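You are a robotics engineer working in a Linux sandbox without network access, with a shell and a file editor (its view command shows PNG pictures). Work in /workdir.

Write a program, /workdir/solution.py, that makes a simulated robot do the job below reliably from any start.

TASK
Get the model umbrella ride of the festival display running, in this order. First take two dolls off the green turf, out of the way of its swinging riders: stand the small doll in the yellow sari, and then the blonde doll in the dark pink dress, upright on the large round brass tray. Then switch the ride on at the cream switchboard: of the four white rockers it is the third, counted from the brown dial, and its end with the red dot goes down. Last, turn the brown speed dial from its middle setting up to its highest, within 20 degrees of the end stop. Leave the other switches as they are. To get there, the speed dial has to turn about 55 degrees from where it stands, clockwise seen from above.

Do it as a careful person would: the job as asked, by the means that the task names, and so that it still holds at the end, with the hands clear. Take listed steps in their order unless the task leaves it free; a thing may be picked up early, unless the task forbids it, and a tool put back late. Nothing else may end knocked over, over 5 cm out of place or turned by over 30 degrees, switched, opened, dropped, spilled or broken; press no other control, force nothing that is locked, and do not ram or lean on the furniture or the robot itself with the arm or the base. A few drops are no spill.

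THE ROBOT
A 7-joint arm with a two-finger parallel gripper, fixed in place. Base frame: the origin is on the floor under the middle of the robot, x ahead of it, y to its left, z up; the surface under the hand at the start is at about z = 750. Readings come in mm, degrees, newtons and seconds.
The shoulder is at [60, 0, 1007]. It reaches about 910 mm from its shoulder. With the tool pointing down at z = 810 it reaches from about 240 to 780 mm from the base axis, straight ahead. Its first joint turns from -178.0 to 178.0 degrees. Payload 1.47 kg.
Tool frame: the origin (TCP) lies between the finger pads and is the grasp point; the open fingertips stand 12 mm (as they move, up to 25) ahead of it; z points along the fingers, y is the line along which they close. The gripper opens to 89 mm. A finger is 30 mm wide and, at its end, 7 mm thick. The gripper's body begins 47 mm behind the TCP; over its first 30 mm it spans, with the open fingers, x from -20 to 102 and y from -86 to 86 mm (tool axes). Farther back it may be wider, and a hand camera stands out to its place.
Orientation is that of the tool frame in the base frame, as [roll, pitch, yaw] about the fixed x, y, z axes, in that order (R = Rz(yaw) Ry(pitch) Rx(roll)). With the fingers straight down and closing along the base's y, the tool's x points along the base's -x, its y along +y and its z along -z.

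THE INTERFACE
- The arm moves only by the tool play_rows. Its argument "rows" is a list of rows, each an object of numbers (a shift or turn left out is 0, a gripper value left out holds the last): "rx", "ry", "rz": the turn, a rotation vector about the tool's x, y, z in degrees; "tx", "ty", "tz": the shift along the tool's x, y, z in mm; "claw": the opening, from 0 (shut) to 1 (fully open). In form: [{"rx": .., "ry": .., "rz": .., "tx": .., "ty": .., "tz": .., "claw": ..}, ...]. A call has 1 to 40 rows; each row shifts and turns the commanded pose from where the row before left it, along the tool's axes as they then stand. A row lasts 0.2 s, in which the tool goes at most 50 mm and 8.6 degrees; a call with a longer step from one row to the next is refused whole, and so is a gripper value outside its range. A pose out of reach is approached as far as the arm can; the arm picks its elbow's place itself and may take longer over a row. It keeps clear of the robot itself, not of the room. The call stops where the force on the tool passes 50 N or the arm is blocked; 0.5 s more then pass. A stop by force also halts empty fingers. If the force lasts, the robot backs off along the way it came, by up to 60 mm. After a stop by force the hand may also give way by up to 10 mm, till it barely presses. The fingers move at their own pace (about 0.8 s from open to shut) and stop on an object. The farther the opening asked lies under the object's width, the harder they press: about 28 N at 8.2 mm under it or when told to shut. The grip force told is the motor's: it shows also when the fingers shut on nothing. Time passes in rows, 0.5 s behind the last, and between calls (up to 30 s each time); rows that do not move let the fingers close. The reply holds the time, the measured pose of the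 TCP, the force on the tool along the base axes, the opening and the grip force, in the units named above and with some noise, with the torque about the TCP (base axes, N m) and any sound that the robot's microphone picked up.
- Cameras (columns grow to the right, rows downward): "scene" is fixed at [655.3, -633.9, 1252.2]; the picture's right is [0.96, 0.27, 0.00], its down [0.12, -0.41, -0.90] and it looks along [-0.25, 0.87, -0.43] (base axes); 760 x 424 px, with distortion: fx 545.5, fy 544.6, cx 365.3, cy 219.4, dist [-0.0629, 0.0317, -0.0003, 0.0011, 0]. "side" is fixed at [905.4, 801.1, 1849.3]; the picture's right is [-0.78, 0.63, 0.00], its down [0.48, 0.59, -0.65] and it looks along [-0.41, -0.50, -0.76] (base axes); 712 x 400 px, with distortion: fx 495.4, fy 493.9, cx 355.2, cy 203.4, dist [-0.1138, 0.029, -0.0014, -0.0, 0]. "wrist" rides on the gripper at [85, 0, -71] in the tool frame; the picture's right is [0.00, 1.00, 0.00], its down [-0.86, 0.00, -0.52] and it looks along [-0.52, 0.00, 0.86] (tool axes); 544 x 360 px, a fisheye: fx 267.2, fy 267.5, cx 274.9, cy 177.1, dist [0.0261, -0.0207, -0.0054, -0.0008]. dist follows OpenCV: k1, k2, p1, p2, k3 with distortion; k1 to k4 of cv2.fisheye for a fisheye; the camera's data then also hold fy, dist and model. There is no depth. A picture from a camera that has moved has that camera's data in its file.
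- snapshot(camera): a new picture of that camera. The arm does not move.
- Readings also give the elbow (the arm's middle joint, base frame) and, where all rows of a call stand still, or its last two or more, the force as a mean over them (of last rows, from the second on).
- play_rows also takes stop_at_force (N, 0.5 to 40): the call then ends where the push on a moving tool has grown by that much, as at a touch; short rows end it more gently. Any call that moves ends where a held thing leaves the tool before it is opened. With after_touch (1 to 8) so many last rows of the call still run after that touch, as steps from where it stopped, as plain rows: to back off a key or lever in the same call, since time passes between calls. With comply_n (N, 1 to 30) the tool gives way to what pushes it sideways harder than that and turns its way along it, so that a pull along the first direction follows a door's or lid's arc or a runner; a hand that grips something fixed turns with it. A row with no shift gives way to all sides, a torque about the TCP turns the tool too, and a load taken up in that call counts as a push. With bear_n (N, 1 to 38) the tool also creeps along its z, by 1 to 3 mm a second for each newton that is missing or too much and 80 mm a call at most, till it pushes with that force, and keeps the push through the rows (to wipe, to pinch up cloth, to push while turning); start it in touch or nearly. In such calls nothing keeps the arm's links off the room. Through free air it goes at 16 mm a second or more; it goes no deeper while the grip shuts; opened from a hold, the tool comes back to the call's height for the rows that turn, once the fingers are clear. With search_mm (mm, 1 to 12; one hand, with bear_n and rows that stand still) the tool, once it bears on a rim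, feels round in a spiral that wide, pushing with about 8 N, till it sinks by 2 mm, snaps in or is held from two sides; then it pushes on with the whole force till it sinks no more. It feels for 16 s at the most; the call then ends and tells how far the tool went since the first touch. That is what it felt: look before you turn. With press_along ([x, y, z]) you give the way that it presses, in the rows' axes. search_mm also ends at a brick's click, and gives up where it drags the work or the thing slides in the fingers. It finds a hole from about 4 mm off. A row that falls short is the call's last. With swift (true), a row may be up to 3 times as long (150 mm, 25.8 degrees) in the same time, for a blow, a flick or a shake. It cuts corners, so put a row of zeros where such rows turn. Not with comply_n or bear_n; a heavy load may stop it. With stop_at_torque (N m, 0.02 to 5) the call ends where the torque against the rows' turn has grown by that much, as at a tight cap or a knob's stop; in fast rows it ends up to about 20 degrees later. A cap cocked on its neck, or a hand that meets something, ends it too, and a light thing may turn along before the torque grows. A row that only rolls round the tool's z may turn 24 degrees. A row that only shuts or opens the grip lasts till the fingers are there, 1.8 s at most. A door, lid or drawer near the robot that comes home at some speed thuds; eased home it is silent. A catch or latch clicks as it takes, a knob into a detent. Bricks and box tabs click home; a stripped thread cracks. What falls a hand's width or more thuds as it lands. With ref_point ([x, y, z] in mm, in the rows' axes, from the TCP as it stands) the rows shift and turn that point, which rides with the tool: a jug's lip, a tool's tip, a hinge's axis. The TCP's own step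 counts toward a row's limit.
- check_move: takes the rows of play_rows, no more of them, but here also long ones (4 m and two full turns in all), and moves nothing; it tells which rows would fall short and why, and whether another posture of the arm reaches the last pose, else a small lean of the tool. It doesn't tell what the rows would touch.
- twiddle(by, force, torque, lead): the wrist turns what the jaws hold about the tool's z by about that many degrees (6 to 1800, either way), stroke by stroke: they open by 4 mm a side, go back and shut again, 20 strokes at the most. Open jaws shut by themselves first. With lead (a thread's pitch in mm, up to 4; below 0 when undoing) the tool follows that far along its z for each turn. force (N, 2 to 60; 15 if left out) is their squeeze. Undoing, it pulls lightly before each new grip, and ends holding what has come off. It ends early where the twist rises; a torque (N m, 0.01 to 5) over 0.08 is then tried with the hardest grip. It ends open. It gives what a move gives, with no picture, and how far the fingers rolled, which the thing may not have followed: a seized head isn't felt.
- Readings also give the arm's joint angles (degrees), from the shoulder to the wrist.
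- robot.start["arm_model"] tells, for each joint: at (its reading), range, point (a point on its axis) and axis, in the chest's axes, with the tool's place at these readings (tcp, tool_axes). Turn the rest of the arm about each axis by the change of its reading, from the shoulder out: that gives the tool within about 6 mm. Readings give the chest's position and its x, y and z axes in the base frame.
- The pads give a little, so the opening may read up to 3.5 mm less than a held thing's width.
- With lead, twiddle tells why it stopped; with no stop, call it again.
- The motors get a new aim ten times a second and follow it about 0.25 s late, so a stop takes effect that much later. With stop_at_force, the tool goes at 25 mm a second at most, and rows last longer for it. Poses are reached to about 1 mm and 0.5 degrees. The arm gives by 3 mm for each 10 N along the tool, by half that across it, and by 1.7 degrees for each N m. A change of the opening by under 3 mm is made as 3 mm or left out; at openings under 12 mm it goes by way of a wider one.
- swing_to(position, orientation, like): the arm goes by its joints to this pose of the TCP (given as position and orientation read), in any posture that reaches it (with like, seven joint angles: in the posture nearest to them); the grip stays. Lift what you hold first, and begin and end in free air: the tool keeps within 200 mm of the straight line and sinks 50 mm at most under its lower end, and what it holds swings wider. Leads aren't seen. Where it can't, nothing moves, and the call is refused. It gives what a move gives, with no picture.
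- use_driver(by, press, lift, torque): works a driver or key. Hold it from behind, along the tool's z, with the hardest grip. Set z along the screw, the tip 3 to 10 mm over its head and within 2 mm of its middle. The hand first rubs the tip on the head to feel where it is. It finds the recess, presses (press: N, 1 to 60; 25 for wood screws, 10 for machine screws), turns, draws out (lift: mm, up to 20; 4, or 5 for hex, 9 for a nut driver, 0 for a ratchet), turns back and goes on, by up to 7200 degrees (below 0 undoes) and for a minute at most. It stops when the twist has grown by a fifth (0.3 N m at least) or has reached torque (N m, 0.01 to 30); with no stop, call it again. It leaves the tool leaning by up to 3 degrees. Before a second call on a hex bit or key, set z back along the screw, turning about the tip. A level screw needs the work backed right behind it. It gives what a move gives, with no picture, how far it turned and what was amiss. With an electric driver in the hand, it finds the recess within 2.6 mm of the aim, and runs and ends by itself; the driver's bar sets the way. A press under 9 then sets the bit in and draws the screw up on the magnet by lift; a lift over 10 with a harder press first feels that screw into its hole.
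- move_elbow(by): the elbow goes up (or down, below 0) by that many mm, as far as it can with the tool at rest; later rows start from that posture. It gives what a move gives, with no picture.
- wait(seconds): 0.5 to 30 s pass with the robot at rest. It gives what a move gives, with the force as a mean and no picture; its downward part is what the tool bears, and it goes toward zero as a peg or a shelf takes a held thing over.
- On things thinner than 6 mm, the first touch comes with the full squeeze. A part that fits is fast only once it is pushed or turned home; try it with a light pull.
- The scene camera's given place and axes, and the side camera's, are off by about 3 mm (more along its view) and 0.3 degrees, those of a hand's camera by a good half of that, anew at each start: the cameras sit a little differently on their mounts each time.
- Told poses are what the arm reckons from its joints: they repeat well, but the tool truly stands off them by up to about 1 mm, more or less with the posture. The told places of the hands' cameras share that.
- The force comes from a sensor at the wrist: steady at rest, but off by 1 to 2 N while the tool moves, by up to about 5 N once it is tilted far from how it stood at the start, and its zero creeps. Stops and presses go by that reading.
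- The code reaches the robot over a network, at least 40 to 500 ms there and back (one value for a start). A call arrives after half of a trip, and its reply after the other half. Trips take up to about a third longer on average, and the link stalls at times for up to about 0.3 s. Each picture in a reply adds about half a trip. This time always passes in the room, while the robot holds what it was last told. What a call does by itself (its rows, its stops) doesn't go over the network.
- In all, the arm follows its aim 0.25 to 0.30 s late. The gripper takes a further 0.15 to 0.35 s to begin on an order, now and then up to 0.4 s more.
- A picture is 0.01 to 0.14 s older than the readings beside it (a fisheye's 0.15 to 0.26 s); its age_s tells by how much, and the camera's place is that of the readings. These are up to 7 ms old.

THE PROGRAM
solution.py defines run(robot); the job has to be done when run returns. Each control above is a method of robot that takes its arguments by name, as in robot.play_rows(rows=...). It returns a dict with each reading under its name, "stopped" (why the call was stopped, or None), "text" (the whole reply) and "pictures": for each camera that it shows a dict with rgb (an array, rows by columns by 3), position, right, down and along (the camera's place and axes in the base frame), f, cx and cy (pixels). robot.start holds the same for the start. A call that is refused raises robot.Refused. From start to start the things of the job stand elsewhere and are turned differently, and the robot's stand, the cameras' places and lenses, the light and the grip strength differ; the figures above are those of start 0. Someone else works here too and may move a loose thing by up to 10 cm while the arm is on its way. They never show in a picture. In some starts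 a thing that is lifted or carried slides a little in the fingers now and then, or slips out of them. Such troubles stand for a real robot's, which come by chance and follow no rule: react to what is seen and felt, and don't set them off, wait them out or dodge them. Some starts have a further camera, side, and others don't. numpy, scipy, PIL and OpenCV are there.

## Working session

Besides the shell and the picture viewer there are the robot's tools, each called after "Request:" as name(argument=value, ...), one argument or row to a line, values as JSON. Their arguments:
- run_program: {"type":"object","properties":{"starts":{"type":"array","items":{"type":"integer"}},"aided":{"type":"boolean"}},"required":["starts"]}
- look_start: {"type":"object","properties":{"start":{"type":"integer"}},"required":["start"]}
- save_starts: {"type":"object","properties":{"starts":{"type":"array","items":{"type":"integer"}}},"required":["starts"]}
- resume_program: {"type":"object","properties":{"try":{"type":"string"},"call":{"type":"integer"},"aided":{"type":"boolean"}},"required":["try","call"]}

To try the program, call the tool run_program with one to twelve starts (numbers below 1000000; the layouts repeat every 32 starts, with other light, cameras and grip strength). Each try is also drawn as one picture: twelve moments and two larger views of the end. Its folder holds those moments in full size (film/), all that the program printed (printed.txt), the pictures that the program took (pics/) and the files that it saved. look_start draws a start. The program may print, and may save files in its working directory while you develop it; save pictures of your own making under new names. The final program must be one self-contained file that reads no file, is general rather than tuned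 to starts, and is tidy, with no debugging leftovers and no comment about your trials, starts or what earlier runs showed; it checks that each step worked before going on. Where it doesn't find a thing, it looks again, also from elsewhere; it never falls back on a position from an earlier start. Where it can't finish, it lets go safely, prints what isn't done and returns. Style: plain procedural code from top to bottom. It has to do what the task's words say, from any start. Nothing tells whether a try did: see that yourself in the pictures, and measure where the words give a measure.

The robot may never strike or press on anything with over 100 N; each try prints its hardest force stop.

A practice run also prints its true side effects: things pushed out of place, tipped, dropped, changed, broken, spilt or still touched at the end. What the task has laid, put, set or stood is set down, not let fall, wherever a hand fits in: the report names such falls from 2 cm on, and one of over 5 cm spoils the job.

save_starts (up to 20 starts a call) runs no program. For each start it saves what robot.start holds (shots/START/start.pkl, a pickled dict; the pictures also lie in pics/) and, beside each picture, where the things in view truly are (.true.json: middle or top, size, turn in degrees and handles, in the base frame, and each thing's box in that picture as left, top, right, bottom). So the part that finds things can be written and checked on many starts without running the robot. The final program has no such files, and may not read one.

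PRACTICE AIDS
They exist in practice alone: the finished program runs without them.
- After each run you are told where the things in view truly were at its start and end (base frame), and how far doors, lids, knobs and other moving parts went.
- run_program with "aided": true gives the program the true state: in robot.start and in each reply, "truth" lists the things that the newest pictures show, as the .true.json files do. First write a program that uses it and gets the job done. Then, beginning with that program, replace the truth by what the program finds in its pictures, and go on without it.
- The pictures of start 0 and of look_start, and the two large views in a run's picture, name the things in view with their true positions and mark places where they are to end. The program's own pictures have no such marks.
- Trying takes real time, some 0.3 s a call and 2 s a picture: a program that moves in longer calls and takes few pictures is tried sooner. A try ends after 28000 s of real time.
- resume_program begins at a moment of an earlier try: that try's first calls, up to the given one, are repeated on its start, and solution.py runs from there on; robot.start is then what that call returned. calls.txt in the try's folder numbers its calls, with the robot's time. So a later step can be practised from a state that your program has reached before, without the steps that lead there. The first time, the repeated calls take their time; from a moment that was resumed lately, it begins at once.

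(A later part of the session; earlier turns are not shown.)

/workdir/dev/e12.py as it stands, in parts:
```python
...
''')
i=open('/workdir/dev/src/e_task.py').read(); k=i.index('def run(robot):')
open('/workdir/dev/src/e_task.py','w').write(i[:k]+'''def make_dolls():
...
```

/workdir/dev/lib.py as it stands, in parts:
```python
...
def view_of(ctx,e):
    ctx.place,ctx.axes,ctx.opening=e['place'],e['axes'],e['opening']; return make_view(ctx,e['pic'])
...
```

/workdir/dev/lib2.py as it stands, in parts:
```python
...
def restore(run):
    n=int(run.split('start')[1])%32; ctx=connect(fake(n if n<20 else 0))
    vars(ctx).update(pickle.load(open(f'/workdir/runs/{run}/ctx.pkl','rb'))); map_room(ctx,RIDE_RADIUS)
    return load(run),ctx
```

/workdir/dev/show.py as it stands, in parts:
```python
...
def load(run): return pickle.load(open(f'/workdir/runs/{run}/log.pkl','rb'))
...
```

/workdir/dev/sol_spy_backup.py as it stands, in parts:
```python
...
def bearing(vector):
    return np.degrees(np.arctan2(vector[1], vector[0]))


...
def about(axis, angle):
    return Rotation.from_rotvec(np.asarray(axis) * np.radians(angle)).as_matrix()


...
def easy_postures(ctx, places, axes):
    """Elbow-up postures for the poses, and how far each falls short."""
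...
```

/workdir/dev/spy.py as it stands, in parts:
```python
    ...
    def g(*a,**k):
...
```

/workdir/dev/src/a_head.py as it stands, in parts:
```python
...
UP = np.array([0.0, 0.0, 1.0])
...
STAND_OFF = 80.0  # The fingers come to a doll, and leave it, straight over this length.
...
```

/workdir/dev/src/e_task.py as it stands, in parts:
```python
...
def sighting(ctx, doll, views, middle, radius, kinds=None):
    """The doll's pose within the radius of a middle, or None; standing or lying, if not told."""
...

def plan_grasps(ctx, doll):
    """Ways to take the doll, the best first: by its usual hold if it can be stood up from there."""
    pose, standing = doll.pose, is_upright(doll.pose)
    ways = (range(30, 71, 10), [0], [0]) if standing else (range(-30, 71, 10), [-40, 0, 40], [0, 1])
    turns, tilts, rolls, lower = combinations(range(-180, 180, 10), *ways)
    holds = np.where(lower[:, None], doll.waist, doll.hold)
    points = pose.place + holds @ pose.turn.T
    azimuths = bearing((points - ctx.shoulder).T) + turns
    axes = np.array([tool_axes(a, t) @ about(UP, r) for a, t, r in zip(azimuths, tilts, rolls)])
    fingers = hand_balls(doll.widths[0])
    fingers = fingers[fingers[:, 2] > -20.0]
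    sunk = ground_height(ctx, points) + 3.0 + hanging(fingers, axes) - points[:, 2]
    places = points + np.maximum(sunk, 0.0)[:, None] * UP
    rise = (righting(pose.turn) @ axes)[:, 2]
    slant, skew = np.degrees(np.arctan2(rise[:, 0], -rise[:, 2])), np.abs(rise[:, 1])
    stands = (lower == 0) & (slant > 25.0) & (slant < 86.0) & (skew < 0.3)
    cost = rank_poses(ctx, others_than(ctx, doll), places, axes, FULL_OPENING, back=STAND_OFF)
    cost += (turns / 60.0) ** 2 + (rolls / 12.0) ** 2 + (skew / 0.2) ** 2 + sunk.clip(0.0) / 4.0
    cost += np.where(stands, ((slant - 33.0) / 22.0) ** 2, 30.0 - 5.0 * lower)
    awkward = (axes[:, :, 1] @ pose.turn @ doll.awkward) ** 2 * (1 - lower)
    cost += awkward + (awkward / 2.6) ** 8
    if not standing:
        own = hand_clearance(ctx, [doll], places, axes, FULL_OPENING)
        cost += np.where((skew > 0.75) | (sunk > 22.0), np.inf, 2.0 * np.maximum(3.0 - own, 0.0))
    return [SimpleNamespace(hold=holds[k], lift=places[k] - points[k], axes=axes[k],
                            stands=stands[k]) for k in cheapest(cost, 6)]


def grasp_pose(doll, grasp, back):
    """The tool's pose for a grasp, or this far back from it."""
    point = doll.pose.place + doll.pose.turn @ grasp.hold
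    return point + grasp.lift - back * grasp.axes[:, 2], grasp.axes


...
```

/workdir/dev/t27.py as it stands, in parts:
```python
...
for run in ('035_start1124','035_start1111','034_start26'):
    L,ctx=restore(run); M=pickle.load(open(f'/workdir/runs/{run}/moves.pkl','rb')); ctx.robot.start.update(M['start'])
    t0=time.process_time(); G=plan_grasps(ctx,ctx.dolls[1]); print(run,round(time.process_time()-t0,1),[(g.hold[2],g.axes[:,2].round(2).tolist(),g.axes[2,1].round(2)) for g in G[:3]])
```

Request:
run_program(
  starts=[2016,2049,2083,2116,2151,2185,2218,2253,2286,2321,2355,2390],
  aided=true,
)

```text
start 2016: the program ran to its end; ended at 250 s after 173 calls; force stops 0; side effects: none; picture: runs/039_start2016/film.png
truly, at the start (base frame, mm): yellow sari doll middle [690.0, 356.0, 841.0], turned -89.0 degrees; large brass tray middle [329.0, 372.0, 760.0], turned -178.0 degrees; blonde doll middle [664.0, 60.0, 842.0], turned 87.0 degrees; umbrella switch middle [574.0, 18.0, 802.0], turned to -0.0 degrees (shut 0.0, open 24.0); speed dial middle [575.0, -143.0, 813.0], turned to 60.0 degrees (shut 0.0, open 120.0); small potted plant middle [541.0, 236.0, 825.0], turned -90.0 degrees; swing switch middle [574.0, 65.0, 802.0], turned to -0.0 degrees (shut 0.0, open 24.0); blonde doll's left arm middle [668.0, 82.0, 841.0], turned to 6.0 degrees (shut 0.0, open 130.0); blonde doll's right arm middle [680.0, 26.0, 851.0], turned to 62.0 degrees (shut 0.0, open 130.0); carousel switch middle [574.0, -29.0, 802.0], turned to -0.0 degrees (shut 0.0, open 24.0)
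truly, at the end (base frame, mm): yellow sari doll middle [303.0, 410.0, 839.0], turned -11.0 degrees; large brass tray middle [329.0, 372.0, 760.0], turned -178.0 degrees; blonde doll middle [363.0, 333.0, 840.0], turned 162.0 degrees; umbrella switch middle [576.0, 18.0, 802.0], turned to 24.0 degrees (shut 0.0, open 24.0); speed dial middle [575.0, -143.0, 813.0], turned to 113.8 degrees (shut 0.0, open 120.0); lights switch middle [576.0, -76.0, 802.0], turned to 24.0 degrees (shut 0.0, open 24.0); carousel switch middle [574.0, -29.0, 802.0], turned to -0.0 degrees (shut 0.0, open 24.0); swing switch middle [574.0, 65.0, 802.0], turned to -0.0 degrees (shut 0.0, open 24.0)
truly, parts that move: umbrella switch turns from 0 (shut) to 24 (open) degrees: -0 at the start, -0 to 24 on the way, 24 at the end; speed dial turns from 0 (shut) to 120 (open) degrees: 60 at the start, 59.5 to 113.8 on the way, 113.8 at the end; swing switch turns from 0 (shut) to 24 (open) degrees: -0 at the start, -0 to -0 on the way, -0 at the end; blonde doll's left arm turns from 0 (shut) to 130 (open) degrees: 6 at the start, 6 to 6 on the way, 6 at the end; blonde doll's right arm turns from 0 (shut) to 130 (open) degrees: 62 at the start, 61.9 to 62 on the way, 61.9 at the end; carousel switch turns from 0 (shut) to 24 (open) degrees: -0 at the start, -0 to -0 on the way, -0 at the end; lights switch turns from 0 (shut) to 24 (open) degrees: 24 at the start, 24 to 24 on the way, 24 at the end; umbrella ride canopy turns from 0 (shut) to 360 (open) degrees: -0 at the start, -0 to 2109.2 on the way, 2109.2 at the end
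The job is done.

start 2049: the program ran to its end; ended at 306 s after 186 calls; force stops 0; side effects: none; picture: runs/039_start2049/film.png
truly, at the start (base frame, mm): yellow sari doll middle [656.0, 614.0, 841.0], turned -142.0 degrees; large brass tray middle [317.0, 358.0, 760.0], turned 5.0 degrees; blonde doll middle [849.0, 289.0, 842.0], turned 164.0 degrees; umbrella switch middle [574.0, 68.0, 802.0], turned to -0.0 degrees (shut 0.0, open 24.0); speed dial middle [575.0, -93.0, 813.0], turned to 60.0 degrees (shut 0.0, open 120.0)
truly, at the end (base frame, mm): yellow sari doll middle [292.0, 395.0, 839.0], turned 171.0 degrees; large brass tray middle [317.0, 358.0, 760.0], turned 5.0 degrees; blonde doll middle [342.0, 301.0, 840.0], turned -61.0 degrees; umbrella switch middle [576.0, 68.0, 802.0], turned to 24.0 degrees (shut 0.0, open 24.0); speed dial middle [575.0, -93.0, 813.0], turned to 114.2 degrees (shut 0.0, open 120.0); lights switch middle [576.0, -26.0, 802.0], turned to 24.0 degrees (shut 0.0, open 24.0); carousel switch middle [574.0, 21.0, 802.0], turned to -0.0 degrees (shut 0.0, open 24.0); swing switch middle [575.0, 115.0, 802.0], turned to -0.0 degrees (shut 0.0, open 24.0)
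truly, parts that move: umbrella switch turns from 0 (shut) to 24 (open) degrees: -0 at the start, -0 to 24 on the way, 24 at the end; speed dial turns from 0 (shut) to 120 (open) degrees: 60 at the start, 59.8 to 114.2 on the way, 114.2 at the end; lights switch turns from 0 (shut) to 24 (open) degrees: 24 at the start, 24 to 24 on the way, 24 at the end; carousel switch turns from 0 (shut) to 24 (open) degrees: -0 at the start, -0 to -0 on the way, -0 at the end; spray bottle trigger turns from 0 (shut) to 20 (open) degrees: -0 at the start, -0 to -0 on the way, -0 at the end; swing switch turns from 0 (shut) to 24 (open) degrees: -0 at the start, -0 to -0 on the way, -0 at the end; umbrella ride canopy turns from 0 (shut) to 360 (open) degrees: -0 at the start, -0 to 1806.3 on the way, 1806.3 at the end; rose-frocked doll rider turns from -70 (shut) to 70 (open) degrees: -0 at the start, -1.1 to 3.2 on the way, 3.2 at the end
The job is done.

start 2083: the program ran to its end; ended at 312 s after 208 calls; force stops 0; side effects: none; picture: runs/039_start2083/film.png
truly, at the start (base frame, mm): yellow sari doll middle [544.0, 532.0, 841.0], turned -77.0 degrees; large brass tray middle [371.0, 136.0, 760.0], turned 11.0 degrees; blonde doll middle [876.0, 310.0, 842.0], turned 134.0 degrees; umbrella switch middle [574.0, 18.0, 802.0], turned to -0.0 degrees (shut 0.0, open 24.0); speed dial middle [575.0, -143.0, 813.0], turned to 60.0 degrees (shut 0.0, open 120.0)
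truly, at the end (base frame, mm): yellow sari doll middle [370.0, 188.0, 839.0], turned 123.0 degrees; large brass tray middle [371.0, 136.0, 760.0], turned 11.0 degrees; blonde doll middle [397.0, 83.0, 840.0], turned -150.0 degrees; umbrella switch middle [576.0, 18.0, 802.0], turned to 24.0 degrees (shut 0.0, open 24.0); speed dial middle [575.0, -143.0, 813.0], turned to 113.9 degrees (shut 0.0, open 120.0); lights switch middle [576.0, -76.0, 802.0], turned to 24.0 degrees (shut 0.0, open 24.0); carousel switch middle [574.0, -29.0, 802.0], turned to -0.0 degrees (shut 0.0, open 24.0); blonde doll's left arm middle [376.0, 75.0, 839.0], turned to 6.0 degrees (shut 0.0, open 130.0); blonde doll's right arm middle [416.0, 115.0, 849.0], turned to 61.9 degrees (shut 0.0, open 130.0); swing switch middle [574.0, 65.0, 802.0], turned to -0.0 degrees (shut 0.0, open 24.0)
truly, parts that move: umbrella switch turns from 0 (shut) to 24 (open) degrees: -0 at the start, -0 to 24 on the way, 24 at the end; speed dial turns from 0 (shut) to 120 (open) degrees: 60 at the start, 59.9 to 113.9 on the way, 113.9 at the end; spray bottle trigger turns from 0 (shut) to 20 (open) degrees: -0 at the start, -0 to -0 on the way, -0 at the end; lights switch turns from 0 (shut) to 24 (open) degrees: 24 at the start, 24 to 24 on the way, 24 at the end; carousel switch turns from 0 (shut) to 24 (open) degrees: -0 at the start, -0 to -0 on the way, -0 at the end; swing switch turns from 0 (shut) to 24 (open) degrees: -0 at the start, -0 to -0 on the way, -0 at the end; umbrella ride canopy turns from 0 (shut) to 360 (open) degrees: -0 at the start, -0 to 1803.2 on the way, 1803.2 at the end; blue-frocked doll rider turns from -70 (shut) to 70 (open) degrees: -0 at the start, -0 to 3.2 on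 the way, 3.2 at the end
The job is done.

start 2116: the program ran to its end; ended at 293 s after 179 calls; force stops 0; side effects: none; picture: runs/039_start2116/film.png
truly, at the start (base frame, mm): yellow sari doll middle [711.0, 444.0, 841.0], turned 100.0 degrees; large brass tray middle [357.0, -144.0, 760.0], turned -96.0 degrees; blonde doll middle [859.0, -115.0, 842.0], turned -80.0 degrees; umbrella switch middle [624.0, -282.0, 802.0], turned to -0.0 degrees (shut 0.0, open 24.0); speed dial middle [625.0, -443.0, 813.0], turned to 60.0 degrees (shut 0.0, open 120.0); small potted plant middle [623.0, 35.0, 825.0], turned -90.0 degrees; swing switch middle [624.0, -235.0, 802.0], turned to -0.0 degrees (shut 0.0, open 24.0); carousel switch middle [624.0, -329.0, 802.0], turned to -0.0 degrees (shut 0.0, open 24.0)
truly, at the end (base frame, mm): yellow sari doll middle [356.0, -190.0, 839.0], turned 146.0 degrees; large brass tray middle [357.0, -144.0, 760.0], turned -96.0 degrees; blonde doll middle [363.0, -90.0, 840.0], turned 175.0 degrees; umbrella switch middle [625.0, -282.0, 802.0], turned to 24.0 degrees (shut 0.0, open 24.0); speed dial middle [625.0, -443.0, 813.0], turned to 114.3 degrees (shut 0.0, open 120.0); blonde doll's right arm middle [397.0, -76.0, 849.0], turned to 61.9 degrees (shut 0.0, open 130.0); blonde doll's left arm middle [341.0, -85.0, 839.0], turned to 6.0 degrees (shut 0.0, open 130.0); swing switch middle [624.0, -235.0, 802.0], turned to -0.0 degrees (shut 0.0, open 24.0); carousel switch middle [624.0, -329.0, 802.0], turned to -0.0 degrees (shut 0.0, open 24.0)
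truly, parts that move: umbrella switch turns from 0 (shut) to 24 (open) degrees: -0 at the start, -0 to 24 on the way, 24 at the end; speed dial turns from 0 (shut) to 120 (open) degrees: 60 at the start, 60 to 114.3 on the way, 114.3 at the end; swing switch turns from 0 (shut) to 24 (open) degrees: -0 at the start, -0 to -0 on the way, -0 at the end; carousel switch turns from 0 (shut) to 24 (open) degrees: -0 at the start, -0 to -0 on the way, -0 at the end; canopy tassel turns from -60 (shut) to 60 (open) degrees: 0 at the start, 0 to 0 on the way, 0 at the end; umbrella ride canopy turns from 0 (shut) to 360 (open) degrees: -0 at the start, -0 to 2688.1 on the way, 2688.1 at the end; blue-frocked doll rider turns from -70 (shut) to 70 (open) degrees: -0 at the start, -0 to 3.2 on the way, 3.2 at the end; rose-frocked doll rider turns from -70 (shut) to 70 (open) degrees: -0 at the start, -0.8 to 3.2 on the way, 3.2 at the end
The job is done.

start 2151: the program ran to its end; ended at 511 s after 527 calls; force stops 0; side effects: none; picture: runs/039_start2151/film.png
truly, at the start (base frame, mm): yellow sari doll middle [629.0, 541.0, 841.0], turned 128.0 degrees; large brass tray middle [338.0, 129.0, 760.0], turned -16.0 degrees; blonde doll middle [865.0, 137.0, 842.0], turned -35.0 degrees; umbrella switch middle [574.0, -32.0, 802.0], turned to -0.0 degrees (shut 0.0, open 24.0); speed dial middle [575.0, -193.0, 813.0], turned to 60.0 degrees (shut 0.0, open 120.0); small potted plant middle [573.0, 344.0, 825.0], turned -90.0 degrees; swing switch middle [574.0, 15.0, 802.0], turned to -0.0 degrees (shut 0.0, open 24.0)
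truly, at the end (base frame, mm): yellow sari doll middle [309.0, 170.0, 839.0], turned 70.0 degrees; large brass tray middle [338.0, 129.0, 760.0], turned -16.0 degrees; blonde doll middle [369.0, 93.0, 840.0], turned 63.0 degrees; umbrella switch middle [576.0, -32.0, 802.0], turned to 24.0 degrees (shut 0.0, open 24.0); speed dial middle [575.0, -193.0, 813.0], turned to 114.1 degrees (shut 0.0, open 120.0); lights switch middle [575.0, -126.0, 802.0], turned to 24.0 degrees (shut 0.0, open 24.0); carousel switch middle [574.0, -79.0, 802.0], turned to -0.0 degrees (shut 0.0, open 24.0); blonde doll's right arm middle [369.0, 57.0, 847.0], turned to 54.5 degrees (shut 0.0, open 130.0); swing switch middle [574.0, 15.0, 802.0], turned to -0.0 degrees (shut 0.0, open 24.0); blonde doll's left arm middle [381.0, 112.0, 839.0], turned to -0.0 degrees (shut 0.0, open 130.0)
truly, parts that move: umbrella switch turns from 0 (shut) to 24 (open) degrees: -0 at the start, -0 to 24 on the way, 24 at the end; speed dial turns from 0 (shut) to 120 (open) degrees: 60 at the start, 60 to 114.1 on the way, 114.1 at the end; swing switch turns from 0 (shut) to 24 (open) degrees: -0 at the start, -0 to -0 on the way, -0 at the end; spray bottle trigger turns from 0 (shut) to 20 (open) degrees: -0 at the start, -0 to -0 on the way, -0 at the end; lights switch turns from 0 (shut) to 24 (open) degrees: 24 at the start, 24 to 24 on the way, 24 at the end; carousel switch turns from 0 (shut) to 24 (open) degrees: -0 at the start, -0 to -0 on the way, -0 at the end; canopy tassel turns from -60 (shut) to 60 (open) degrees: 0 at the start, 0 to 0 on the way, 0 at the end; umbrella ride canopy turns from 0 (shut) to 360 (open) degrees: -0 at the start, -0 to 2146.8 on the way, 2146.8 at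 the end
While standing the blonde doll on the tray: there is no way to take the blonde doll.
The job is done.

start 2185: the program ran to its end; ended at 349 s after 190 calls; force stops 0; side effects: none; picture: runs/039_start2185/film.png
truly, at the start (base frame, mm): yellow sari doll middle [781.0, 266.0, 841.0], turned 158.0 degrees; large brass tray middle [330.0, -168.0, 760.0], turned 87.0 degrees; blonde doll middle [801.0, -354.0, 842.0], turned -169.0 degrees; umbrella switch middle [574.0, -332.0, 802.0], turned to -0.0 degrees (shut 0.0, open 24.0); speed dial middle [575.0, -493.0, 813.0], turned to 60.0 degrees (shut 0.0, open 120.0)
truly, at the end (base frame, mm): yellow sari doll middle [298.0, -198.0, 839.0], turned 51.0 degrees; large brass tray middle [330.0, -168.0, 760.0], turned 87.0 degrees; blonde doll middle [384.0, -131.0, 840.0], turned 72.0 degrees; umbrella switch middle [575.0, -332.0, 802.0], turned to 24.0 degrees (shut 0.0, open 24.0); speed dial middle [575.0, -493.0, 813.0], turned to 115.4 degrees (shut 0.0, open 120.0); blonde doll's right arm middle [391.0, -167.0, 849.0], turned to 61.9 degrees (shut 0.0, open 130.0); blonde doll's left arm middle [394.0, -111.0, 839.0], turned to 6.0 degrees (shut 0.0, open 130.0); swing switch middle [574.0, -285.0, 802.0], turned to -0.0 degrees (shut 0.0, open 24.0); carousel switch middle [574.0, -379.0, 802.0], turned to -0.0 degrees (shut 0.0, open 24.0); lights switch middle [575.0, -426.0, 802.0], turned to 24.0 degrees (shut 0.0, open 24.0)
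truly, parts that move: umbrella switch turns from 0 (shut) to 24 (open) degrees: -0 at the start, -0 to 24 on the way, 24 at the end; speed dial turns from 0 (shut) to 120 (open) degrees: 60 at the start, 60 to 115.4 on the way, 115.4 at the end; swing switch turns from 0 (shut) to 24 (open) degrees: -0 at the start, -0 to -0 on the way, -0 at the end; carousel switch turns from 0 (shut) to 24 (open) degrees: -0 at the start, -0 to -0 on the way, -0 at the end; lights switch turns from 0 (shut) to 24 (open) degrees: 24 at the start, 24 to 24 on the way, 24 at the end; canopy tassel turns from -60 (shut) to 60 (open) degrees: 0 at the start, 0 to 0 on the way, 0 at the end; umbrella ride canopy turns from 0 (shut) to 360 (open) degrees: -0 at the start, -0 to 3043 on the way, 3043 at the end; rose-frocked doll rider turns from -70 (shut) to 70 (open) degrees: -0 at the start, -0.4 to 3.2 on the way, 3.2 at the end
The job is done.

start 2218: the program ran to its end; ended at 301 s after 182 calls; force stops 0; side effects: none; picture: runs/039_start2218/film.png
truly, at the start (base frame, mm): yellow sari doll middle [583.0, 613.0, 841.0], turned -82.0 degrees; large brass tray middle [314.0, 450.0, 760.0], turned 158.0 degrees; blonde doll middle [707.0, 209.0, 842.0], turned 147.0 degrees; umbrella switch middle [574.0, 68.0, 802.0], turned to -0.0 degrees (shut 0.0, open 24.0); speed dial middle [575.0, -93.0, 813.0], turned to 60.0 degrees (shut 0.0, open 120.0); small potted plant middle [573.0, 420.0, 825.0], turned -90.0 degrees; swing switch middle [575.0, 115.0, 802.0], turned to -0.0 degrees (shut 0.0, open 24.0); blonde doll's left arm middle [690.0, 224.0, 841.0], turned to 6.0 degrees (shut 0.0, open 130.0); carousel switch middle [574.0, 21.0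, 802.0], turned to -0.0 degrees (shut 0.0, open 24.0)
truly, at the end (base frame, mm): yellow sari doll middle [280.0, 491.0, 839.0], turned -121.0 degrees; large brass tray middle [314.0, 450.0, 760.0], turned 158.0 degrees; blonde doll middle [348.0, 416.0, 840.0], turned 72.0 degrees; umbrella switch middle [576.0, 68.0, 802.0], turned to 24.0 degrees (shut 0.0, open 24.0); speed dial middle [575.0, -93.0, 813.0], turned to 114.3 degrees (shut 0.0, open 120.0); lights switch middle [576.0, -26.0, 802.0], turned to 24.0 degrees (shut 0.0, open 24.0); carousel switch middle [574.0, 21.0, 802.0], turned to -0.0 degrees (shut 0.0, open 24.0); swing switch middle [575.0, 115.0, 802.0], turned to -0.0 degrees (shut 0.0, open 24.0)
truly, parts that move: umbrella switch turns from 0 (shut) to 24 (open) degrees: -0 at the start, -0 to 24 on the way, 24 at the end; speed dial turns from 0 (shut) to 120 (open) degrees: 60 at the start, 60 to 114.3 on the way, 114.3 at the end; swing switch turns from 0 (shut) to 24 (open) degrees: -0 at the start, -0 to -0 on the way, -0 at the end; blonde doll's left arm turns from 0 (shut) to 130 (open) degrees: 6 at the start, 6 to 6 on the way, 6 at the end; carousel switch turns from 0 (shut) to 24 (open) degrees: -0 at the start, -0 to -0 on the way, -0 at the end; spray bottle trigger turns from 0 (shut) to 20 (open) degrees: -0 at the start, -0 to -0 on the way, -0 at the end; lights switch turns from 0 (shut) to 24 (open) degrees: 24 at the start, 24 to 24 on the way, 24 at the end; blonde doll's right arm turns from 0 (shut) to 130 (open) degrees: 62 at the start, 61.9 to 62 on the way, 61.9 at the end
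The job is done.

start 2253: the program ran to its end; ended at 301 s after 183 calls; force stops 0; side effects: none; picture: runs/039_start2253/film.png
truly, at the start (base frame, mm): yellow sari doll middle [534.0, 527.0, 841.0], turned 179.0 degrees; large brass tray middle [368.0, 57.0, 760.0], turned -6.0 degrees; blonde doll middle [898.0, -74.0, 842.0], turned -110.0 degrees; umbrella switch middle [574.0, -132.0, 802.0], turned to -0.0 degrees (shut 0.0, open 24.0); speed dial middle [575.0, -293.0, 813.0], turned to 60.0 degrees (shut 0.0, open 120.0); sponge middle [300.0, -340.0, 766.0]; lights switch middle [575.0, -226.0, 802.0], turned to 24.0 degrees (shut 0.0, open 24.0); carousel switch middle [574.0, -179.0, 802.0], turned to -0.0 degrees (shut 0.0, open 24.0); swing switch middle [574.0, -85.0, 802.0], turned to -0.0 degrees (shut 0.0, open 24.0)
truly, at the end (base frame, mm): yellow sari doll middle [373.0, 104.0, 839.0], turned 53.0 degrees; large brass tray middle [368.0, 57.0, 760.0], turned -6.0 degrees; blonde doll middle [385.0, 12.0, 840.0], turned 35.0 degrees; umbrella switch middle [575.0, -132.0, 802.0], turned to 24.0 degrees (shut 0.0, open 24.0); speed dial middle [575.0, -293.0, 813.0], turned to 114.0 degrees (shut 0.0, open 120.0); blonde doll's right arm middle [369.0, -22.0, 849.0], turned to 61.9 degrees (shut 0.0, open 130.0); carousel switch middle [574.0, -179.0, 802.0], turned to -0.0 degrees (shut 0.0, open 24.0); lights switch middle [575.0, -226.0, 802.0], turned to 24.0 degrees (shut 0.0, open 24.0); blonde doll's left arm middle [405.0, 22.0, 839.0], turned to 6.0 degrees (shut 0.0, open 130.0); swing switch middle [574.0, -85.0, 802.0], turned to -0.0 degrees (shut 0.0, open 24.0)
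truly, parts that move: umbrella switch turns from 0 (shut) to 24 (open) degrees: -0 at the start, -0 to 24 on the way, 24 at the end; speed dial turns from 0 (shut) to 120 (open) degrees: 60 at the start, 60 to 114 on the way, 114 at the end; lights switch turns from 0 (shut) to 24 (open) degrees: 24 at the start, 24 to 24 on the way, 24 at the end; carousel switch turns from 0 (shut) to 24 (open) degrees: -0 at the start, -0 to -0 on the way, -0 at the end; swing switch turns from 0 (shut) to 24 (open) degrees: -0 at the start, -0 to -0 on the way, -0 at the end; spray bottle trigger turns from 0 (shut) to 20 (open) degrees: -0 at the start, -0 to -0 on the way, -0 at the end; canopy tassel turns from -60 (shut) to 60 (open) degrees: 0 at the start, 0 to 0 on the way, 0 at the end; umbrella ride canopy turns from 0 (shut) to 360 (open) degrees: -0 at the start, -0 to 2908.7 on the way, 2908.7 at the end
The job is done.

start 2286: the program ran to its end; ended at 336 s after 191 calls; force stops 0; side effects: none; picture: runs/039_start2286/film.png
truly, at the start (base frame, mm): yellow sari doll middle [632.0, 391.0, 841.0], turned 23.0 degrees; large brass tray middle [341.0, 211.0, 760.0], turned 138.0 degrees; blonde doll middle [909.0, -87.0, 842.0], turned 149.0 degrees; umbrella switch middle [574.0, -132.0, 802.0], turned to -0.0 degrees (shut 0.0, open 24.0); speed dial middle [575.0, -293.0, 813.0], turned to 60.0 degrees (shut 0.0, open 120.0); sponge middle [300.0, -340.0, 766.0]; lights switch middle [575.0, -226.0, 802.0], turned to 24.0 degrees (shut 0.0, open 24.0); carousel switch middle [574.0, -179.0, 802.0], turned to -0.0 degrees (shut 0.0, open 24.0); swing switch middle [574.0, -85.0, 802.0], turned to -0.0 degrees (shut 0.0,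 open 24.0); ride switchboard cord middle [569.0, -474.0, 765.0]; ride switchboard plug middle [595.0, -570.0, 835.0], turned -90.0 degrees; spray bottle middle [400.0, -650.0, 885.0], turned 110.0 degrees
truly, at the end (base frame, mm): yellow sari doll middle [325.0, 259.0, 839.0], turned -64.0 degrees; large brass tray middle [341.0, 211.0, 760.0], turned 138.0 degrees; blonde doll middle [360.0, 167.0, 840.0], turned -62.0 degrees; umbrella switch middle [575.0, -132.0, 802.0], turned to 24.0 degrees (shut 0.0, open 24.0); speed dial middle [575.0, -293.0, 813.0], turned to 113.8 degrees (shut 0.0, open 120.0); carousel switch middle [574.0, -179.0, 802.0], turned to -0.0 degrees (shut 0.0, open 24.0); lights switch middle [575.0, -226.0, 802.0], turned to 24.0 degrees (shut 0.0, open 24.0); swing switch middle [574.0, -85.0, 802.0], turned to -0.0 degrees (shut 0.0, open 24.0)
truly, parts that move: umbrella switch turns from 0 (shut) to 24 (open) degrees: -0 at the start, -0 to 24 on the way, 24 at the end; speed dial turns from 0 (shut) to 120 (open) degrees: 60 at the start, 59.5 to 113.8 on the way, 113.8 at the end; lights switch turns from 0 (shut) to 24 (open) degrees: 24 at the start, 24 to 24 on the way, 24 at the end; carousel switch turns from 0 (shut) to 24 (open) degrees: -0 at the start, -0 to -0 on the way, -0 at the end; swing switch turns from 0 (shut) to 24 (open) degrees: -0 at the start, -0 to -0 on the way, -0 at the end; canopy tassel turns from -60 (shut) to 60 (open) degrees: 0 at the start, 0 to 0 on the way, 0 at the end; umbrella ride canopy turns from 0 (shut) to 360 (open) degrees: -0 at the start, -0 to 3230 on the way, 3230 at the end; rose-frocked doll rider turns from -70 (shut) to 70 (open) degrees: -0 at the start, -0 to 3.2 on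 the way, 3.2 at the end
The job is done.

start 2321: the program ran to its end; ended at 289 s after 189 calls; force stops 0; side effects: none; picture: runs/039_start2321/film.png
truly, at the start (base frame, mm): yellow sari doll middle [800.0, 305.0, 841.0], turned -68.0 degrees; large brass tray middle [383.0, -61.0, 760.0], turned -163.0 degrees; blonde doll middle [774.0, -307.0, 842.0], turned -55.0 degrees; umbrella switch middle [624.0, -282.0, 802.0], turned to -0.0 degrees (shut 0.0, open 24.0); speed dial middle [625.0, -443.0, 813.0], turned to 60.0 degrees (shut 0.0, open 120.0); sponge middle [350.0, -490.0, 766.0]
truly, at the end (base frame, mm): yellow sari doll middle [402.0, -23.0, 839.0], turned -135.0 degrees; large brass tray middle [383.0, -61.0, 760.0], turned -163.0 degrees; blonde doll middle [366.0, -110.0, 840.0], turned 80.0 degrees; umbrella switch middle [625.0, -282.0, 802.0], turned to 24.0 degrees (shut 0.0, open 24.0); speed dial middle [625.0, -443.0, 813.0], turned to 114.3 degrees (shut 0.0, open 120.0); blonde doll's right arm middle [378.0, -145.0, 849.0], turned to 61.9 degrees (shut 0.0, open 130.0); blonde doll's left arm middle [373.0, -88.0, 839.0], turned to 6.0 degrees (shut 0.0, open 130.0); swing switch middle [624.0, -235.0, 802.0], turned to -0.0 degrees (shut 0.0, open 24.0); carousel switch middle [624.0, -329.0, 802.0], turned to -0.0 degrees (shut 0.0, open 24.0)
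truly, parts that move: umbrella switch turns from 0 (shut) to 24 (open) degrees: -0 at the start, -0 to 24 on the way, 24 at the end; speed dial turns from 0 (shut) to 120 (open) degrees: 60 at the start, 60 to 114.3 on the way, 114.3 at the end; swing switch turns from 0 (shut) to 24 (open) degrees: -0 at the start, -0 to -0 on the way, -0 at the end; canopy tassel turns from -60 (shut) to 60 (open) degrees: 0 at the start, 0 to 0 on the way, 0 at the end; umbrella ride canopy turns from 0 (shut) to 360 (open) degrees: -0 at the start, -0 to 2372.9 on the way, 2372.9 at the end; blue-frocked doll rider turns from -70 (shut) to 70 (open) degrees: -0 at the start, -0 to 3.2 on the way, 3.2 at the end; rose-frocked doll rider turns from -70 (shut) to 70 (open) degrees: -0 at the start, -0 to 3.2 on the way, 3.2 at the end; black-hatted doll rider turns from -70 (shut) to 70 (open) degrees: 0 at the start, 0 to 3.6 on the way, 3.6 at the end
The job is done.

start 2355: the program ran to its end; ended at 299 s after 181 calls; force stops 0; side effects: none; picture: runs/039_start2355/film.png
truly, at the start (base frame, mm): yellow sari doll middle [662.0, 184.0, 841.0], turned -20.0 degrees; large brass tray middle [352.0, -212.0, 760.0], turned 105.0 degrees; blonde doll middle [889.0, -88.0, 842.0], turned -80.0 degrees; umbrella switch middle [574.0, -332.0, 802.0], turned to -0.0 degrees (shut 0.0, open 24.0); speed dial middle [575.0, -493.0, 813.0], turned to 60.0 degrees (shut 0.0, open 120.0); small potted plant middle [573.0, -29.0, 825.0], turned -90.0 degrees; swing switch middle [574.0, -285.0, 802.0], turned to -0.0 degrees (shut 0.0, open 24.0); carousel switch middle [574.0, -379.0, 802.0], turned to -0.0 degrees (shut 0.0, open 24.0); lights switch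 middle [575.0, -426.0, 802.0], turned to 24.0 degrees (shut 0.0, open 24.0)
truly, at the end (base frame, mm): yellow sari doll middle [316.0, -234.0, 839.0], turned -145.0 degrees; large brass tray middle [352.0, -212.0, 760.0], turned 105.0 degrees; blonde doll middle [405.0, -181.0, 840.0], turned -176.0 degrees; umbrella switch middle [575.0, -332.0, 802.0], turned to 24.0 degrees (shut 0.0, open 24.0); speed dial middle [575.0, -493.0, 813.0], turned to 113.9 degrees (shut 0.0, open 120.0); blonde doll's left arm middle [383.0, -180.0, 839.0], turned to 6.0 degrees (shut 0.0, open 130.0); blonde doll's right arm middle [436.0, -161.0, 849.0], turned to 61.9 degrees (shut 0.0, open 130.0); swing switch middle [574.0, -285.0, 802.0], turned to -0.0 degrees (shut 0.0, open 24.0); carousel switch middle [574.0, -379.0, 802.0], turned to -0.0 degrees (shut 0.0, open 24.0); lights switch middle [575.0, -426.0, 802.0], turned to 24.0 degrees (shut 0.0, open 24.0)
truly, parts that move: umbrella switch turns from 0 (shut) to 24 (open) degrees: -0 at the start, -0 to 24 on the way, 24 at the end; speed dial turns from 0 (shut) to 120 (open) degrees: 60 at the start, 60 to 113.9 on the way, 113.9 at the end; swing switch turns from 0 (shut) to 24 (open) degrees: -0 at the start, -0 to -0 on the way, -0 at the end; carousel switch turns from 0 (shut) to 24 (open) degrees: -0 at the start, -0 to -0 on the way, -0 at the end; lights switch turns from 0 (shut) to 24 (open) degrees: 24 at the start, 24 to 24 on the way, 24 at the end; canopy tassel turns from -60 (shut) to 60 (open) degrees: 0 at the start, 0 to 0 on the way, 0 at the end; umbrella ride canopy turns from 0 (shut) to 360 (open) degrees: -0 at the start, -0 to 2622 on the way, 2622 at the end; rose-frocked doll rider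 turns from -70 (shut) to 70 (open) degrees: -0 at the start, -0.1 to 3.2 on the way, 3.2 at the end
The job is done.

start 2390: the program ran to its end; ended at 307 s after 180 calls; force stops 0; side effects: none; picture: runs/039_start2390/film.png
truly, at the start (base frame, mm): yellow sari doll middle [653.0, 310.0, 841.0], turned 163.0 degrees; large brass tray middle [333.0, -47.0, 760.0], turned 132.0 degrees; blonde doll middle [844.0, -164.0, 842.0], turned 35.0 degrees; umbrella switch middle [574.0, -232.0, 802.0], turned to -0.0 degrees (shut 0.0, open 24.0); speed dial middle [575.0, -393.0, 813.0], turned to 60.0 degrees (shut 0.0, open 120.0); canopy tassel middle [767.0, 167.0, 1005.0], turned to 0.0 degrees (shut -60.0, open 60.0); small potted plant middle [573.0, 25.0, 825.0], turned -90.0 degrees; umbrella ride canopy middle [812.0, 219.0, 1041.0], turned to -0.0 degrees (shut 0.0, open 360.0); rose-frocked doll rider middle [756.0, 178.0, 868.0], turned to -0.0 degrees (shut -70.0, open 70.0); swing switch middle [574.0, -185.0, 802.0], turned to -0.0 degrees (shut 0.0, open 24.0)
truly, at the end (base frame, mm): yellow sari doll middle [350.0, -8.0, 839.0], turned 44.0 degrees; large brass tray middle [333.0, -47.0, 760.0], turned 132.0 degrees; blonde doll middle [306.0, -104.0, 840.0], turned 110.0 degrees; umbrella switch middle [575.0, -232.0, 802.0], turned to 24.0 degrees (shut 0.0, open 24.0); speed dial middle [575.0, -393.0, 813.0], turned to 115.0 degrees (shut 0.0, open 120.0); blonde doll's right arm middle [334.0, -128.0, 849.0], turned to 61.9 degrees (shut 0.0, open 130.0); blonde doll's left arm middle [301.0, -82.0, 839.0], turned to 6.0 degrees (shut 0.0, open 130.0); carousel switch middle [574.0, -279.0, 802.0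], turned to -0.0 degrees (shut 0.0, open 24.0); lights switch middle [575.0, -326.0, 802.0], turned to 24.0 degrees (shut 0.0, open 24.0); swing switch middle [574.0, -185.0, 802.0], turned to -0.0 degrees (shut 0.0, open 24.0)
truly, parts that move: umbrella switch turns from 0 (shut) to 24 (open) degrees: -0 at the start, -0 to 24 on the way, 24 at the end; speed dial turns from 0 (shut) to 120 (open) degrees: 60 at the start, 60 to 115 on the way, 115 at the end; canopy tassel turns from -60 (shut) to 60 (open) degrees: 0 at the start, 0 to 2.2 on the way, 2.2 at the end; umbrella ride canopy turns from 0 (shut) to 360 (open) degrees: -0 at the start, -0 to 2205.6 on the way, 2205.6 at the end; rose-frocked doll rider turns from -70 (shut) to 70 (open) degrees: -0 at the start, -0.6 to 3.2 on the way, 3.2 at the end; swing switch turns from 0 (shut) to 24 (open) degrees: -0 at the start, -0 to -0 on the way, -0 at the end; carousel switch turns from 0 (shut) to 24 (open) degrees: -0 at the start, -0 to -0 on the way, -0 at the end; lights switch turns from 0 (shut) to 24 (open) degrees: 24 at the start, 24 to 24 on the way, 24 at the end
The job is done.
```

```bash
cd /workdir && awk '$1>140 && $1<440' runs/039_start2151/log.txt | cut -c1-175 | head -60; grep -c . runs/039_start2151/calls.txt; grep -h "ELBOW.*gap\(-\|[0-9] \|1[0-9] \)" runs/039*/log.txt | cut -c1-150 | head
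```

```text
 142.7 look_at -> view15
 155.4 look_at -> view16
 155.4     plan_grasps -> grasp(z145 up0 az-20 tilt40 S) [bl 865,137,756 y-35 t0]
 165.9     sighting -> pose([863, 138, 841] y-34 t0 q1.88 tot10242) [bl 865,137,756 y-35 t0]
 168.6     sighting -> pose([863, 137, 841] y-31 t0 q1.91 tot24525) [bl 865,137,756 y-35 t0]
 174.0   approach -> grasp(z145 up0 az-20 tilt40 S) tcp[858, 143, 901] w88.8 g0.2 J[13, 55, 1, 59, -38, 37, 58] [bl 865,137,756 y-35 t0]
 180.2     ! call110 row 2: the held thing left the tool; the commanded  heard=None z=901.3 F=[-0.4, -0.8, -0.4] w=66.8 [ye 309,170,754 y70 t0][bl 865,137,756 y-35 t0]
 182.7   close_on -> None tcp[857, 143, 902] w58.4 g25.7 J[13, 55, 2, 59, -38, 37, 58] [bl 866,138,756 y-35 t1]
 183.8   sight_head -> head c[-1.2, -0.9, 2.7] lean[-0.5, -1.5] sight[-0.8, -0.004, 0.6] view19 [bl 866,138,756 y-35 t0]
 187.6 take -> True tcp[857, 142, 940] w58.4 g26.0 J[13, 52, 3, 57, -36, 41, 55] [bl 866,137,794 y-35 t1]
 187.6   route n20 foot max 38 mean 38 refused 0
 190.8   ! call118 row 8: the held thing left the tool; the commanded  heard=None z=942.4 F=[0.0, -0.6, 0.4] w=8.0 [ye 309,170,754 y70 t0][bl 717,219,743 y51 t89]
 190.8   ELBOW sw0.19 gap85 [318.0, 60.0, 1144.0] -> pred [167.0, -245.0, 1138.0] real [258.0, -11.0, 1229.0] J[13.0, 52.0, 3.0, 57.0, -36.0, 41.0, 55.0] -> [-9.0, 32.0, 21.0,
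 190.8 carry -> False tcp[772, 134, 942] w8.0 g1.7 J[-9, 32, 21, 97, -32, 15, 24] [bl 717,219,743 y51 t89]
 198.0 set_down -> None tcp[722, 125, 1003] w88.8 g0.1 J[-17, 18, 29, 108, -24, 17, 18] [bl 717,219,743 y51 t89]
 202.3 look_at -> view20
 210.3 look_at -> view21
 210.3 sighting -> pose([718, 216, 791] y52 t87 q1.76 tot12747) [bl 717,219,743 y51 t89]
 223.3 look_at -> view22
 223.3 sighting -> pose([719, 218, 786] y52 t87 q1.80 tot20677) [bl 717,219,743 y51 t89]
 223.3     plan_grasps -> grasp(z52 up0 az-34 tilt0 R) [bl 717,219,743 y51 t89]
 257.6   approach RAISED Trouble('there is no way to take the blonde doll')
 257.6 take RAISED Trouble('there is no way to take the blonde doll')
 265.4 look_at -> view23
 277.3 look_at -> view24
 277.3     plan_grasps -> grasp(z52 up0 az-34 tilt0 R) [bl 717,219,743 y51 t89]
 311.1     sighting -> pose([720, 217, 789] y52 t87 q1.68 tot39345) [bl 717,219,743 y51 t89]
 315.3     sighting -> pose([720, 217, 789] y52 t87 q1.59 tot63793) [bl 717,219,743 y51 t89]
 321.4   approach -> grasp(z52 up0 az-14 tilt10 R) tcp[746, 196, 788] w88.8 g0.1 J[19, 54, -3, 68, -4, 49, 34] [bl 717,219,743 y51 t89]
 325.9   close_on -> None tcp[745, 195, 788] w74.4 g27.1 J[19, 54, -3, 67, -4, 50, 34] [bl 716,218,744 y52 t89]
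 329.0 take -> True tcp[746, 196, 826] w72.8 g23.4 J[19, 51, -3, 66, -4, 54, 33] [bl 714,218,780 y54 t90]
 329.0     route n14 foot max 38 mean 38 refused 0
 336.8   carry -> True tcp[705, 172, 823] w72.8 g23.0 J[-5, 52, 28, 69, -12, 63, -88] [bl 702,134,777 y174 t90]
 336.8 bring_nearer -> None tcp[705, 172, 823] w72.8 g23.0 J[-5, 52, 28, 69, -12, 63, -88] [bl 702,134,777 y174 t90]
 342.4   ! call412 row 19: the force on the tool changed by as much as heard=None z=790.4 F=[0.2, -0.6, 0.6] w=72.8 [ye 309,170,754 y70 t0][bl 701,136,743 y174 t89]
 350.1 set_down -> None tcp[709, 160, 869] w88.4 g0.0 J[-6, 50, 28, 66, -11, 69, -89] [bl 701,136,743 y174 t89]
 354.7 look_at -> view27
 360.4   ELBOW sw0.37 gap86 [112.0, -19.0, 1300.0] -> pred [21.0, 214.0, 1210.0] real [65.0, 167.0, 1253.0] J[-68.0, 1.0, 51.0, 129.0, 82.0, 47.0, -118.0] -> [-77.0, -27.0, 12
 361.5 look_at -> view28
 361.5 sighting -> pose([698, 140, 788] y173 t91 q1.89 tot17380) [bl 701,136,743 y174 t89]
 361.5     plan_grasps -> grasp(z145 up0 az257 tilt-10 S) [bl 701,136,743 y174 t89]
 380.1     sighting -> pose([699, 139, 789] y173 t92 q1.93 tot35555) [bl 701,136,743 y174 t89]
 384.3     sighting -> pose([699, 138, 791] y173 t93 q1.94 tot60725) [bl 701,136,743 y174 t89]
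 390.2   approach -> grasp(z145 up0 az257 tilt-10 S) tcp[700, 79, 788] w88.4 g0.1 J[6, 44, -2, 85, 14, 49, 98] [bl 701,136,743 y174 t89]
 398.4   close_on -> None tcp[701, 79, 789] w58.4 g27.7 J[6, 44, -2, 85, 14, 49, 98] [bl 697,134,735 y172 t99]
 401.6 take -> True tcp[700, 78, 826] w58.4 g26.7 J[6, 40, -3, 84, 14, 53, 99] [bl 697,134,771 y172 t98]
 401.6   route n26 foot max 98 mean 64 refused 0
 414.2 carry -> True tcp[362, 79, 937] w58.4 g27.8 J[-6, 26, -10, 115, 40, 118, -153] [bl 366,90,794 y60 t3]
 415.4   sight_head -> head c[1.1, -1.2, 6.8] lean[0.4, -1.4] sight[-0.596, -0.052, 0.801] view31 [bl 366,90,794 y60 t3]
 415.4 follow_slide -> True [bl 366,90,794 y60 t3]
 415.4   route n4 foot max 38 mean 38 refused 0
 417.8 carry -> True tcp[364, 80, 937] w58.4 g27.5 J[-6, 26, -10, 115, 40, 119, -153] [bl 367,91,795 y60 t2]
 419.0   sight_head -> head c[1.2, -0.8, 7.0] lean[0.5, -2.6] sight[-0.596, -0.053, 0.801] view32 [bl 367,91,795 y60 t2]
 425.7   ! call468 row 23: the force on the tool changed by as much as heard=None z=895.2 F=[0.0, -0.7, 0.4] w=58.4 [ye 309,170,754 y70 t0][bl 367,91,753 y60 t2]
 432.6 set_down -> None tcp[414, 19, 903] w88.8 g0.2 J[-12, 41, -11, 96, 38, 124, -155] [bl 369,93,754 y63 t0]
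 437.1 look_at -> view33
527
```

View /workdir/runs/039_start2151/film.png

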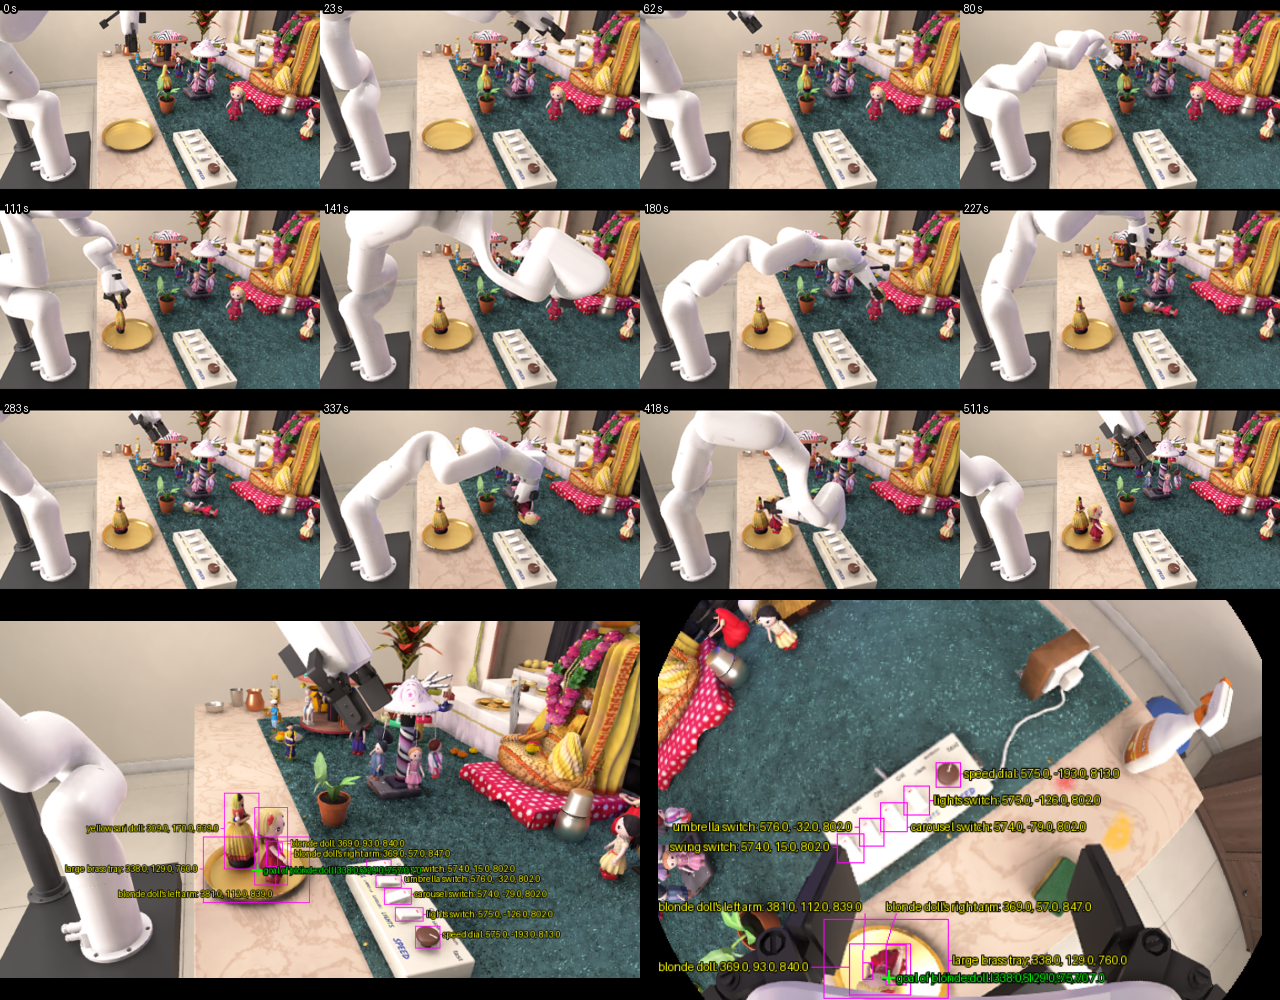

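```bash
cd /workdir/dev && grep -m3 -A0 "check_move" ../runs/039_start2151/calls.txt | cut -c1-200; sed -n '140,142p' ../runs/039_start2151/calls.txt | cut -c1-250; cat > t35.py <<'E'
from lib2 import *
import glob
from multiprocessing import Pool
src=open('/workdir/dev/src/e_task.py').read()
i=src.index('def plan_grasps'); j=src.index('def grasp_pose')
exec(src[i:j].replace('def plan_grasps','def plan2').replace('back=STAND_OFF','back=130.0'))
def f(g): return (int(g.hold[2]),round(bearing(g.axes[:,1])+90),round(np.degrees(np.arctan2(g.axes[2,0],-g.axes[2,2]))))
def job(run):
    L,ctx=restore(run); M=pickle.load(open(f'/workdir/runs/{run}/moves.pkl','rb')); ctx.robot.start.update(M['start'])
    T={}
    for e in L[:8]:
        for t in e['truth']: T[t['name']]=t
    for d,n in zip(ctx.dolls,('yellow sari doll','blonde doll')):
        d.pose=SimpleNamespace(place=np.array([*T[n]['centre'][:2],756.]),turn=about(UP,T[n]['yaw']))
    out=[]
    for d in ctx.dolls:
        a,b=plan_grasps(ctx,d),plan2(ctx,d)
        if not b or f(a[0])!=f(b[0]): out.append((run,d.soft,f(a[0]),b and f(b[0]),len(b)))
        ctx.dolls[0].pose.place=ctx.tray.copy()
    return out
runs=sorted({int(p.split('start')[1].split('/')[0])%32:p.split('/')[-2] for p in sorted(glob.glob('/workdir/runs/03[4-9]*/moves.pkl')) if '/037' not in p}.values())
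with Pool(2) as P: R=sum(P.map(job,runs),[])
print(len(runs)); [print(r) for r in R]
L,ctx=restore('039_start2151'); M=pickle.load(open('/workdir/runs/039_start2151/moves.pkl','rb')); ctx.robot.start.update(M['start'])
d=ctx.dolls[1]; V=[view_of(ctx,L[i]) for i in (21,22)]; d.pose=sighting(ctx,d,V,np.array([717,219,790.]),60.)
for P in (plan_grasps,plan2):
    G=P(ctx,d); print([(f(g),round(easy_postures(ctx,*[x[None] for x in grasp_pose(d,g,130.)])[1][0])) for g in G])
E
python t35.py
```

```text
27 40.8 s check_move
--
31 44.5 s check_move
--
34 50.8 s check_move
140 227.2 s check_move
141 227.3 s check_move
142 227.4 s check_move
25
('039_start2116', False, (145, -38, 40), (145, -28, 40), 6)
[((52, -24, 0), 3), ((52, -34, 0), 3), ((52, -14, 0), 3), ((52, 156, 0), 4), ((52, 146, 0), 4), ((52, -4, 10), 0)]
[((52, -4, 10), 0), ((52, -14, 10), 0), ((52, 136, 8), 0), ((145, -48, -10), 0), ((52, 124, 16), 0), ((52, -44, -8), 0)]
```

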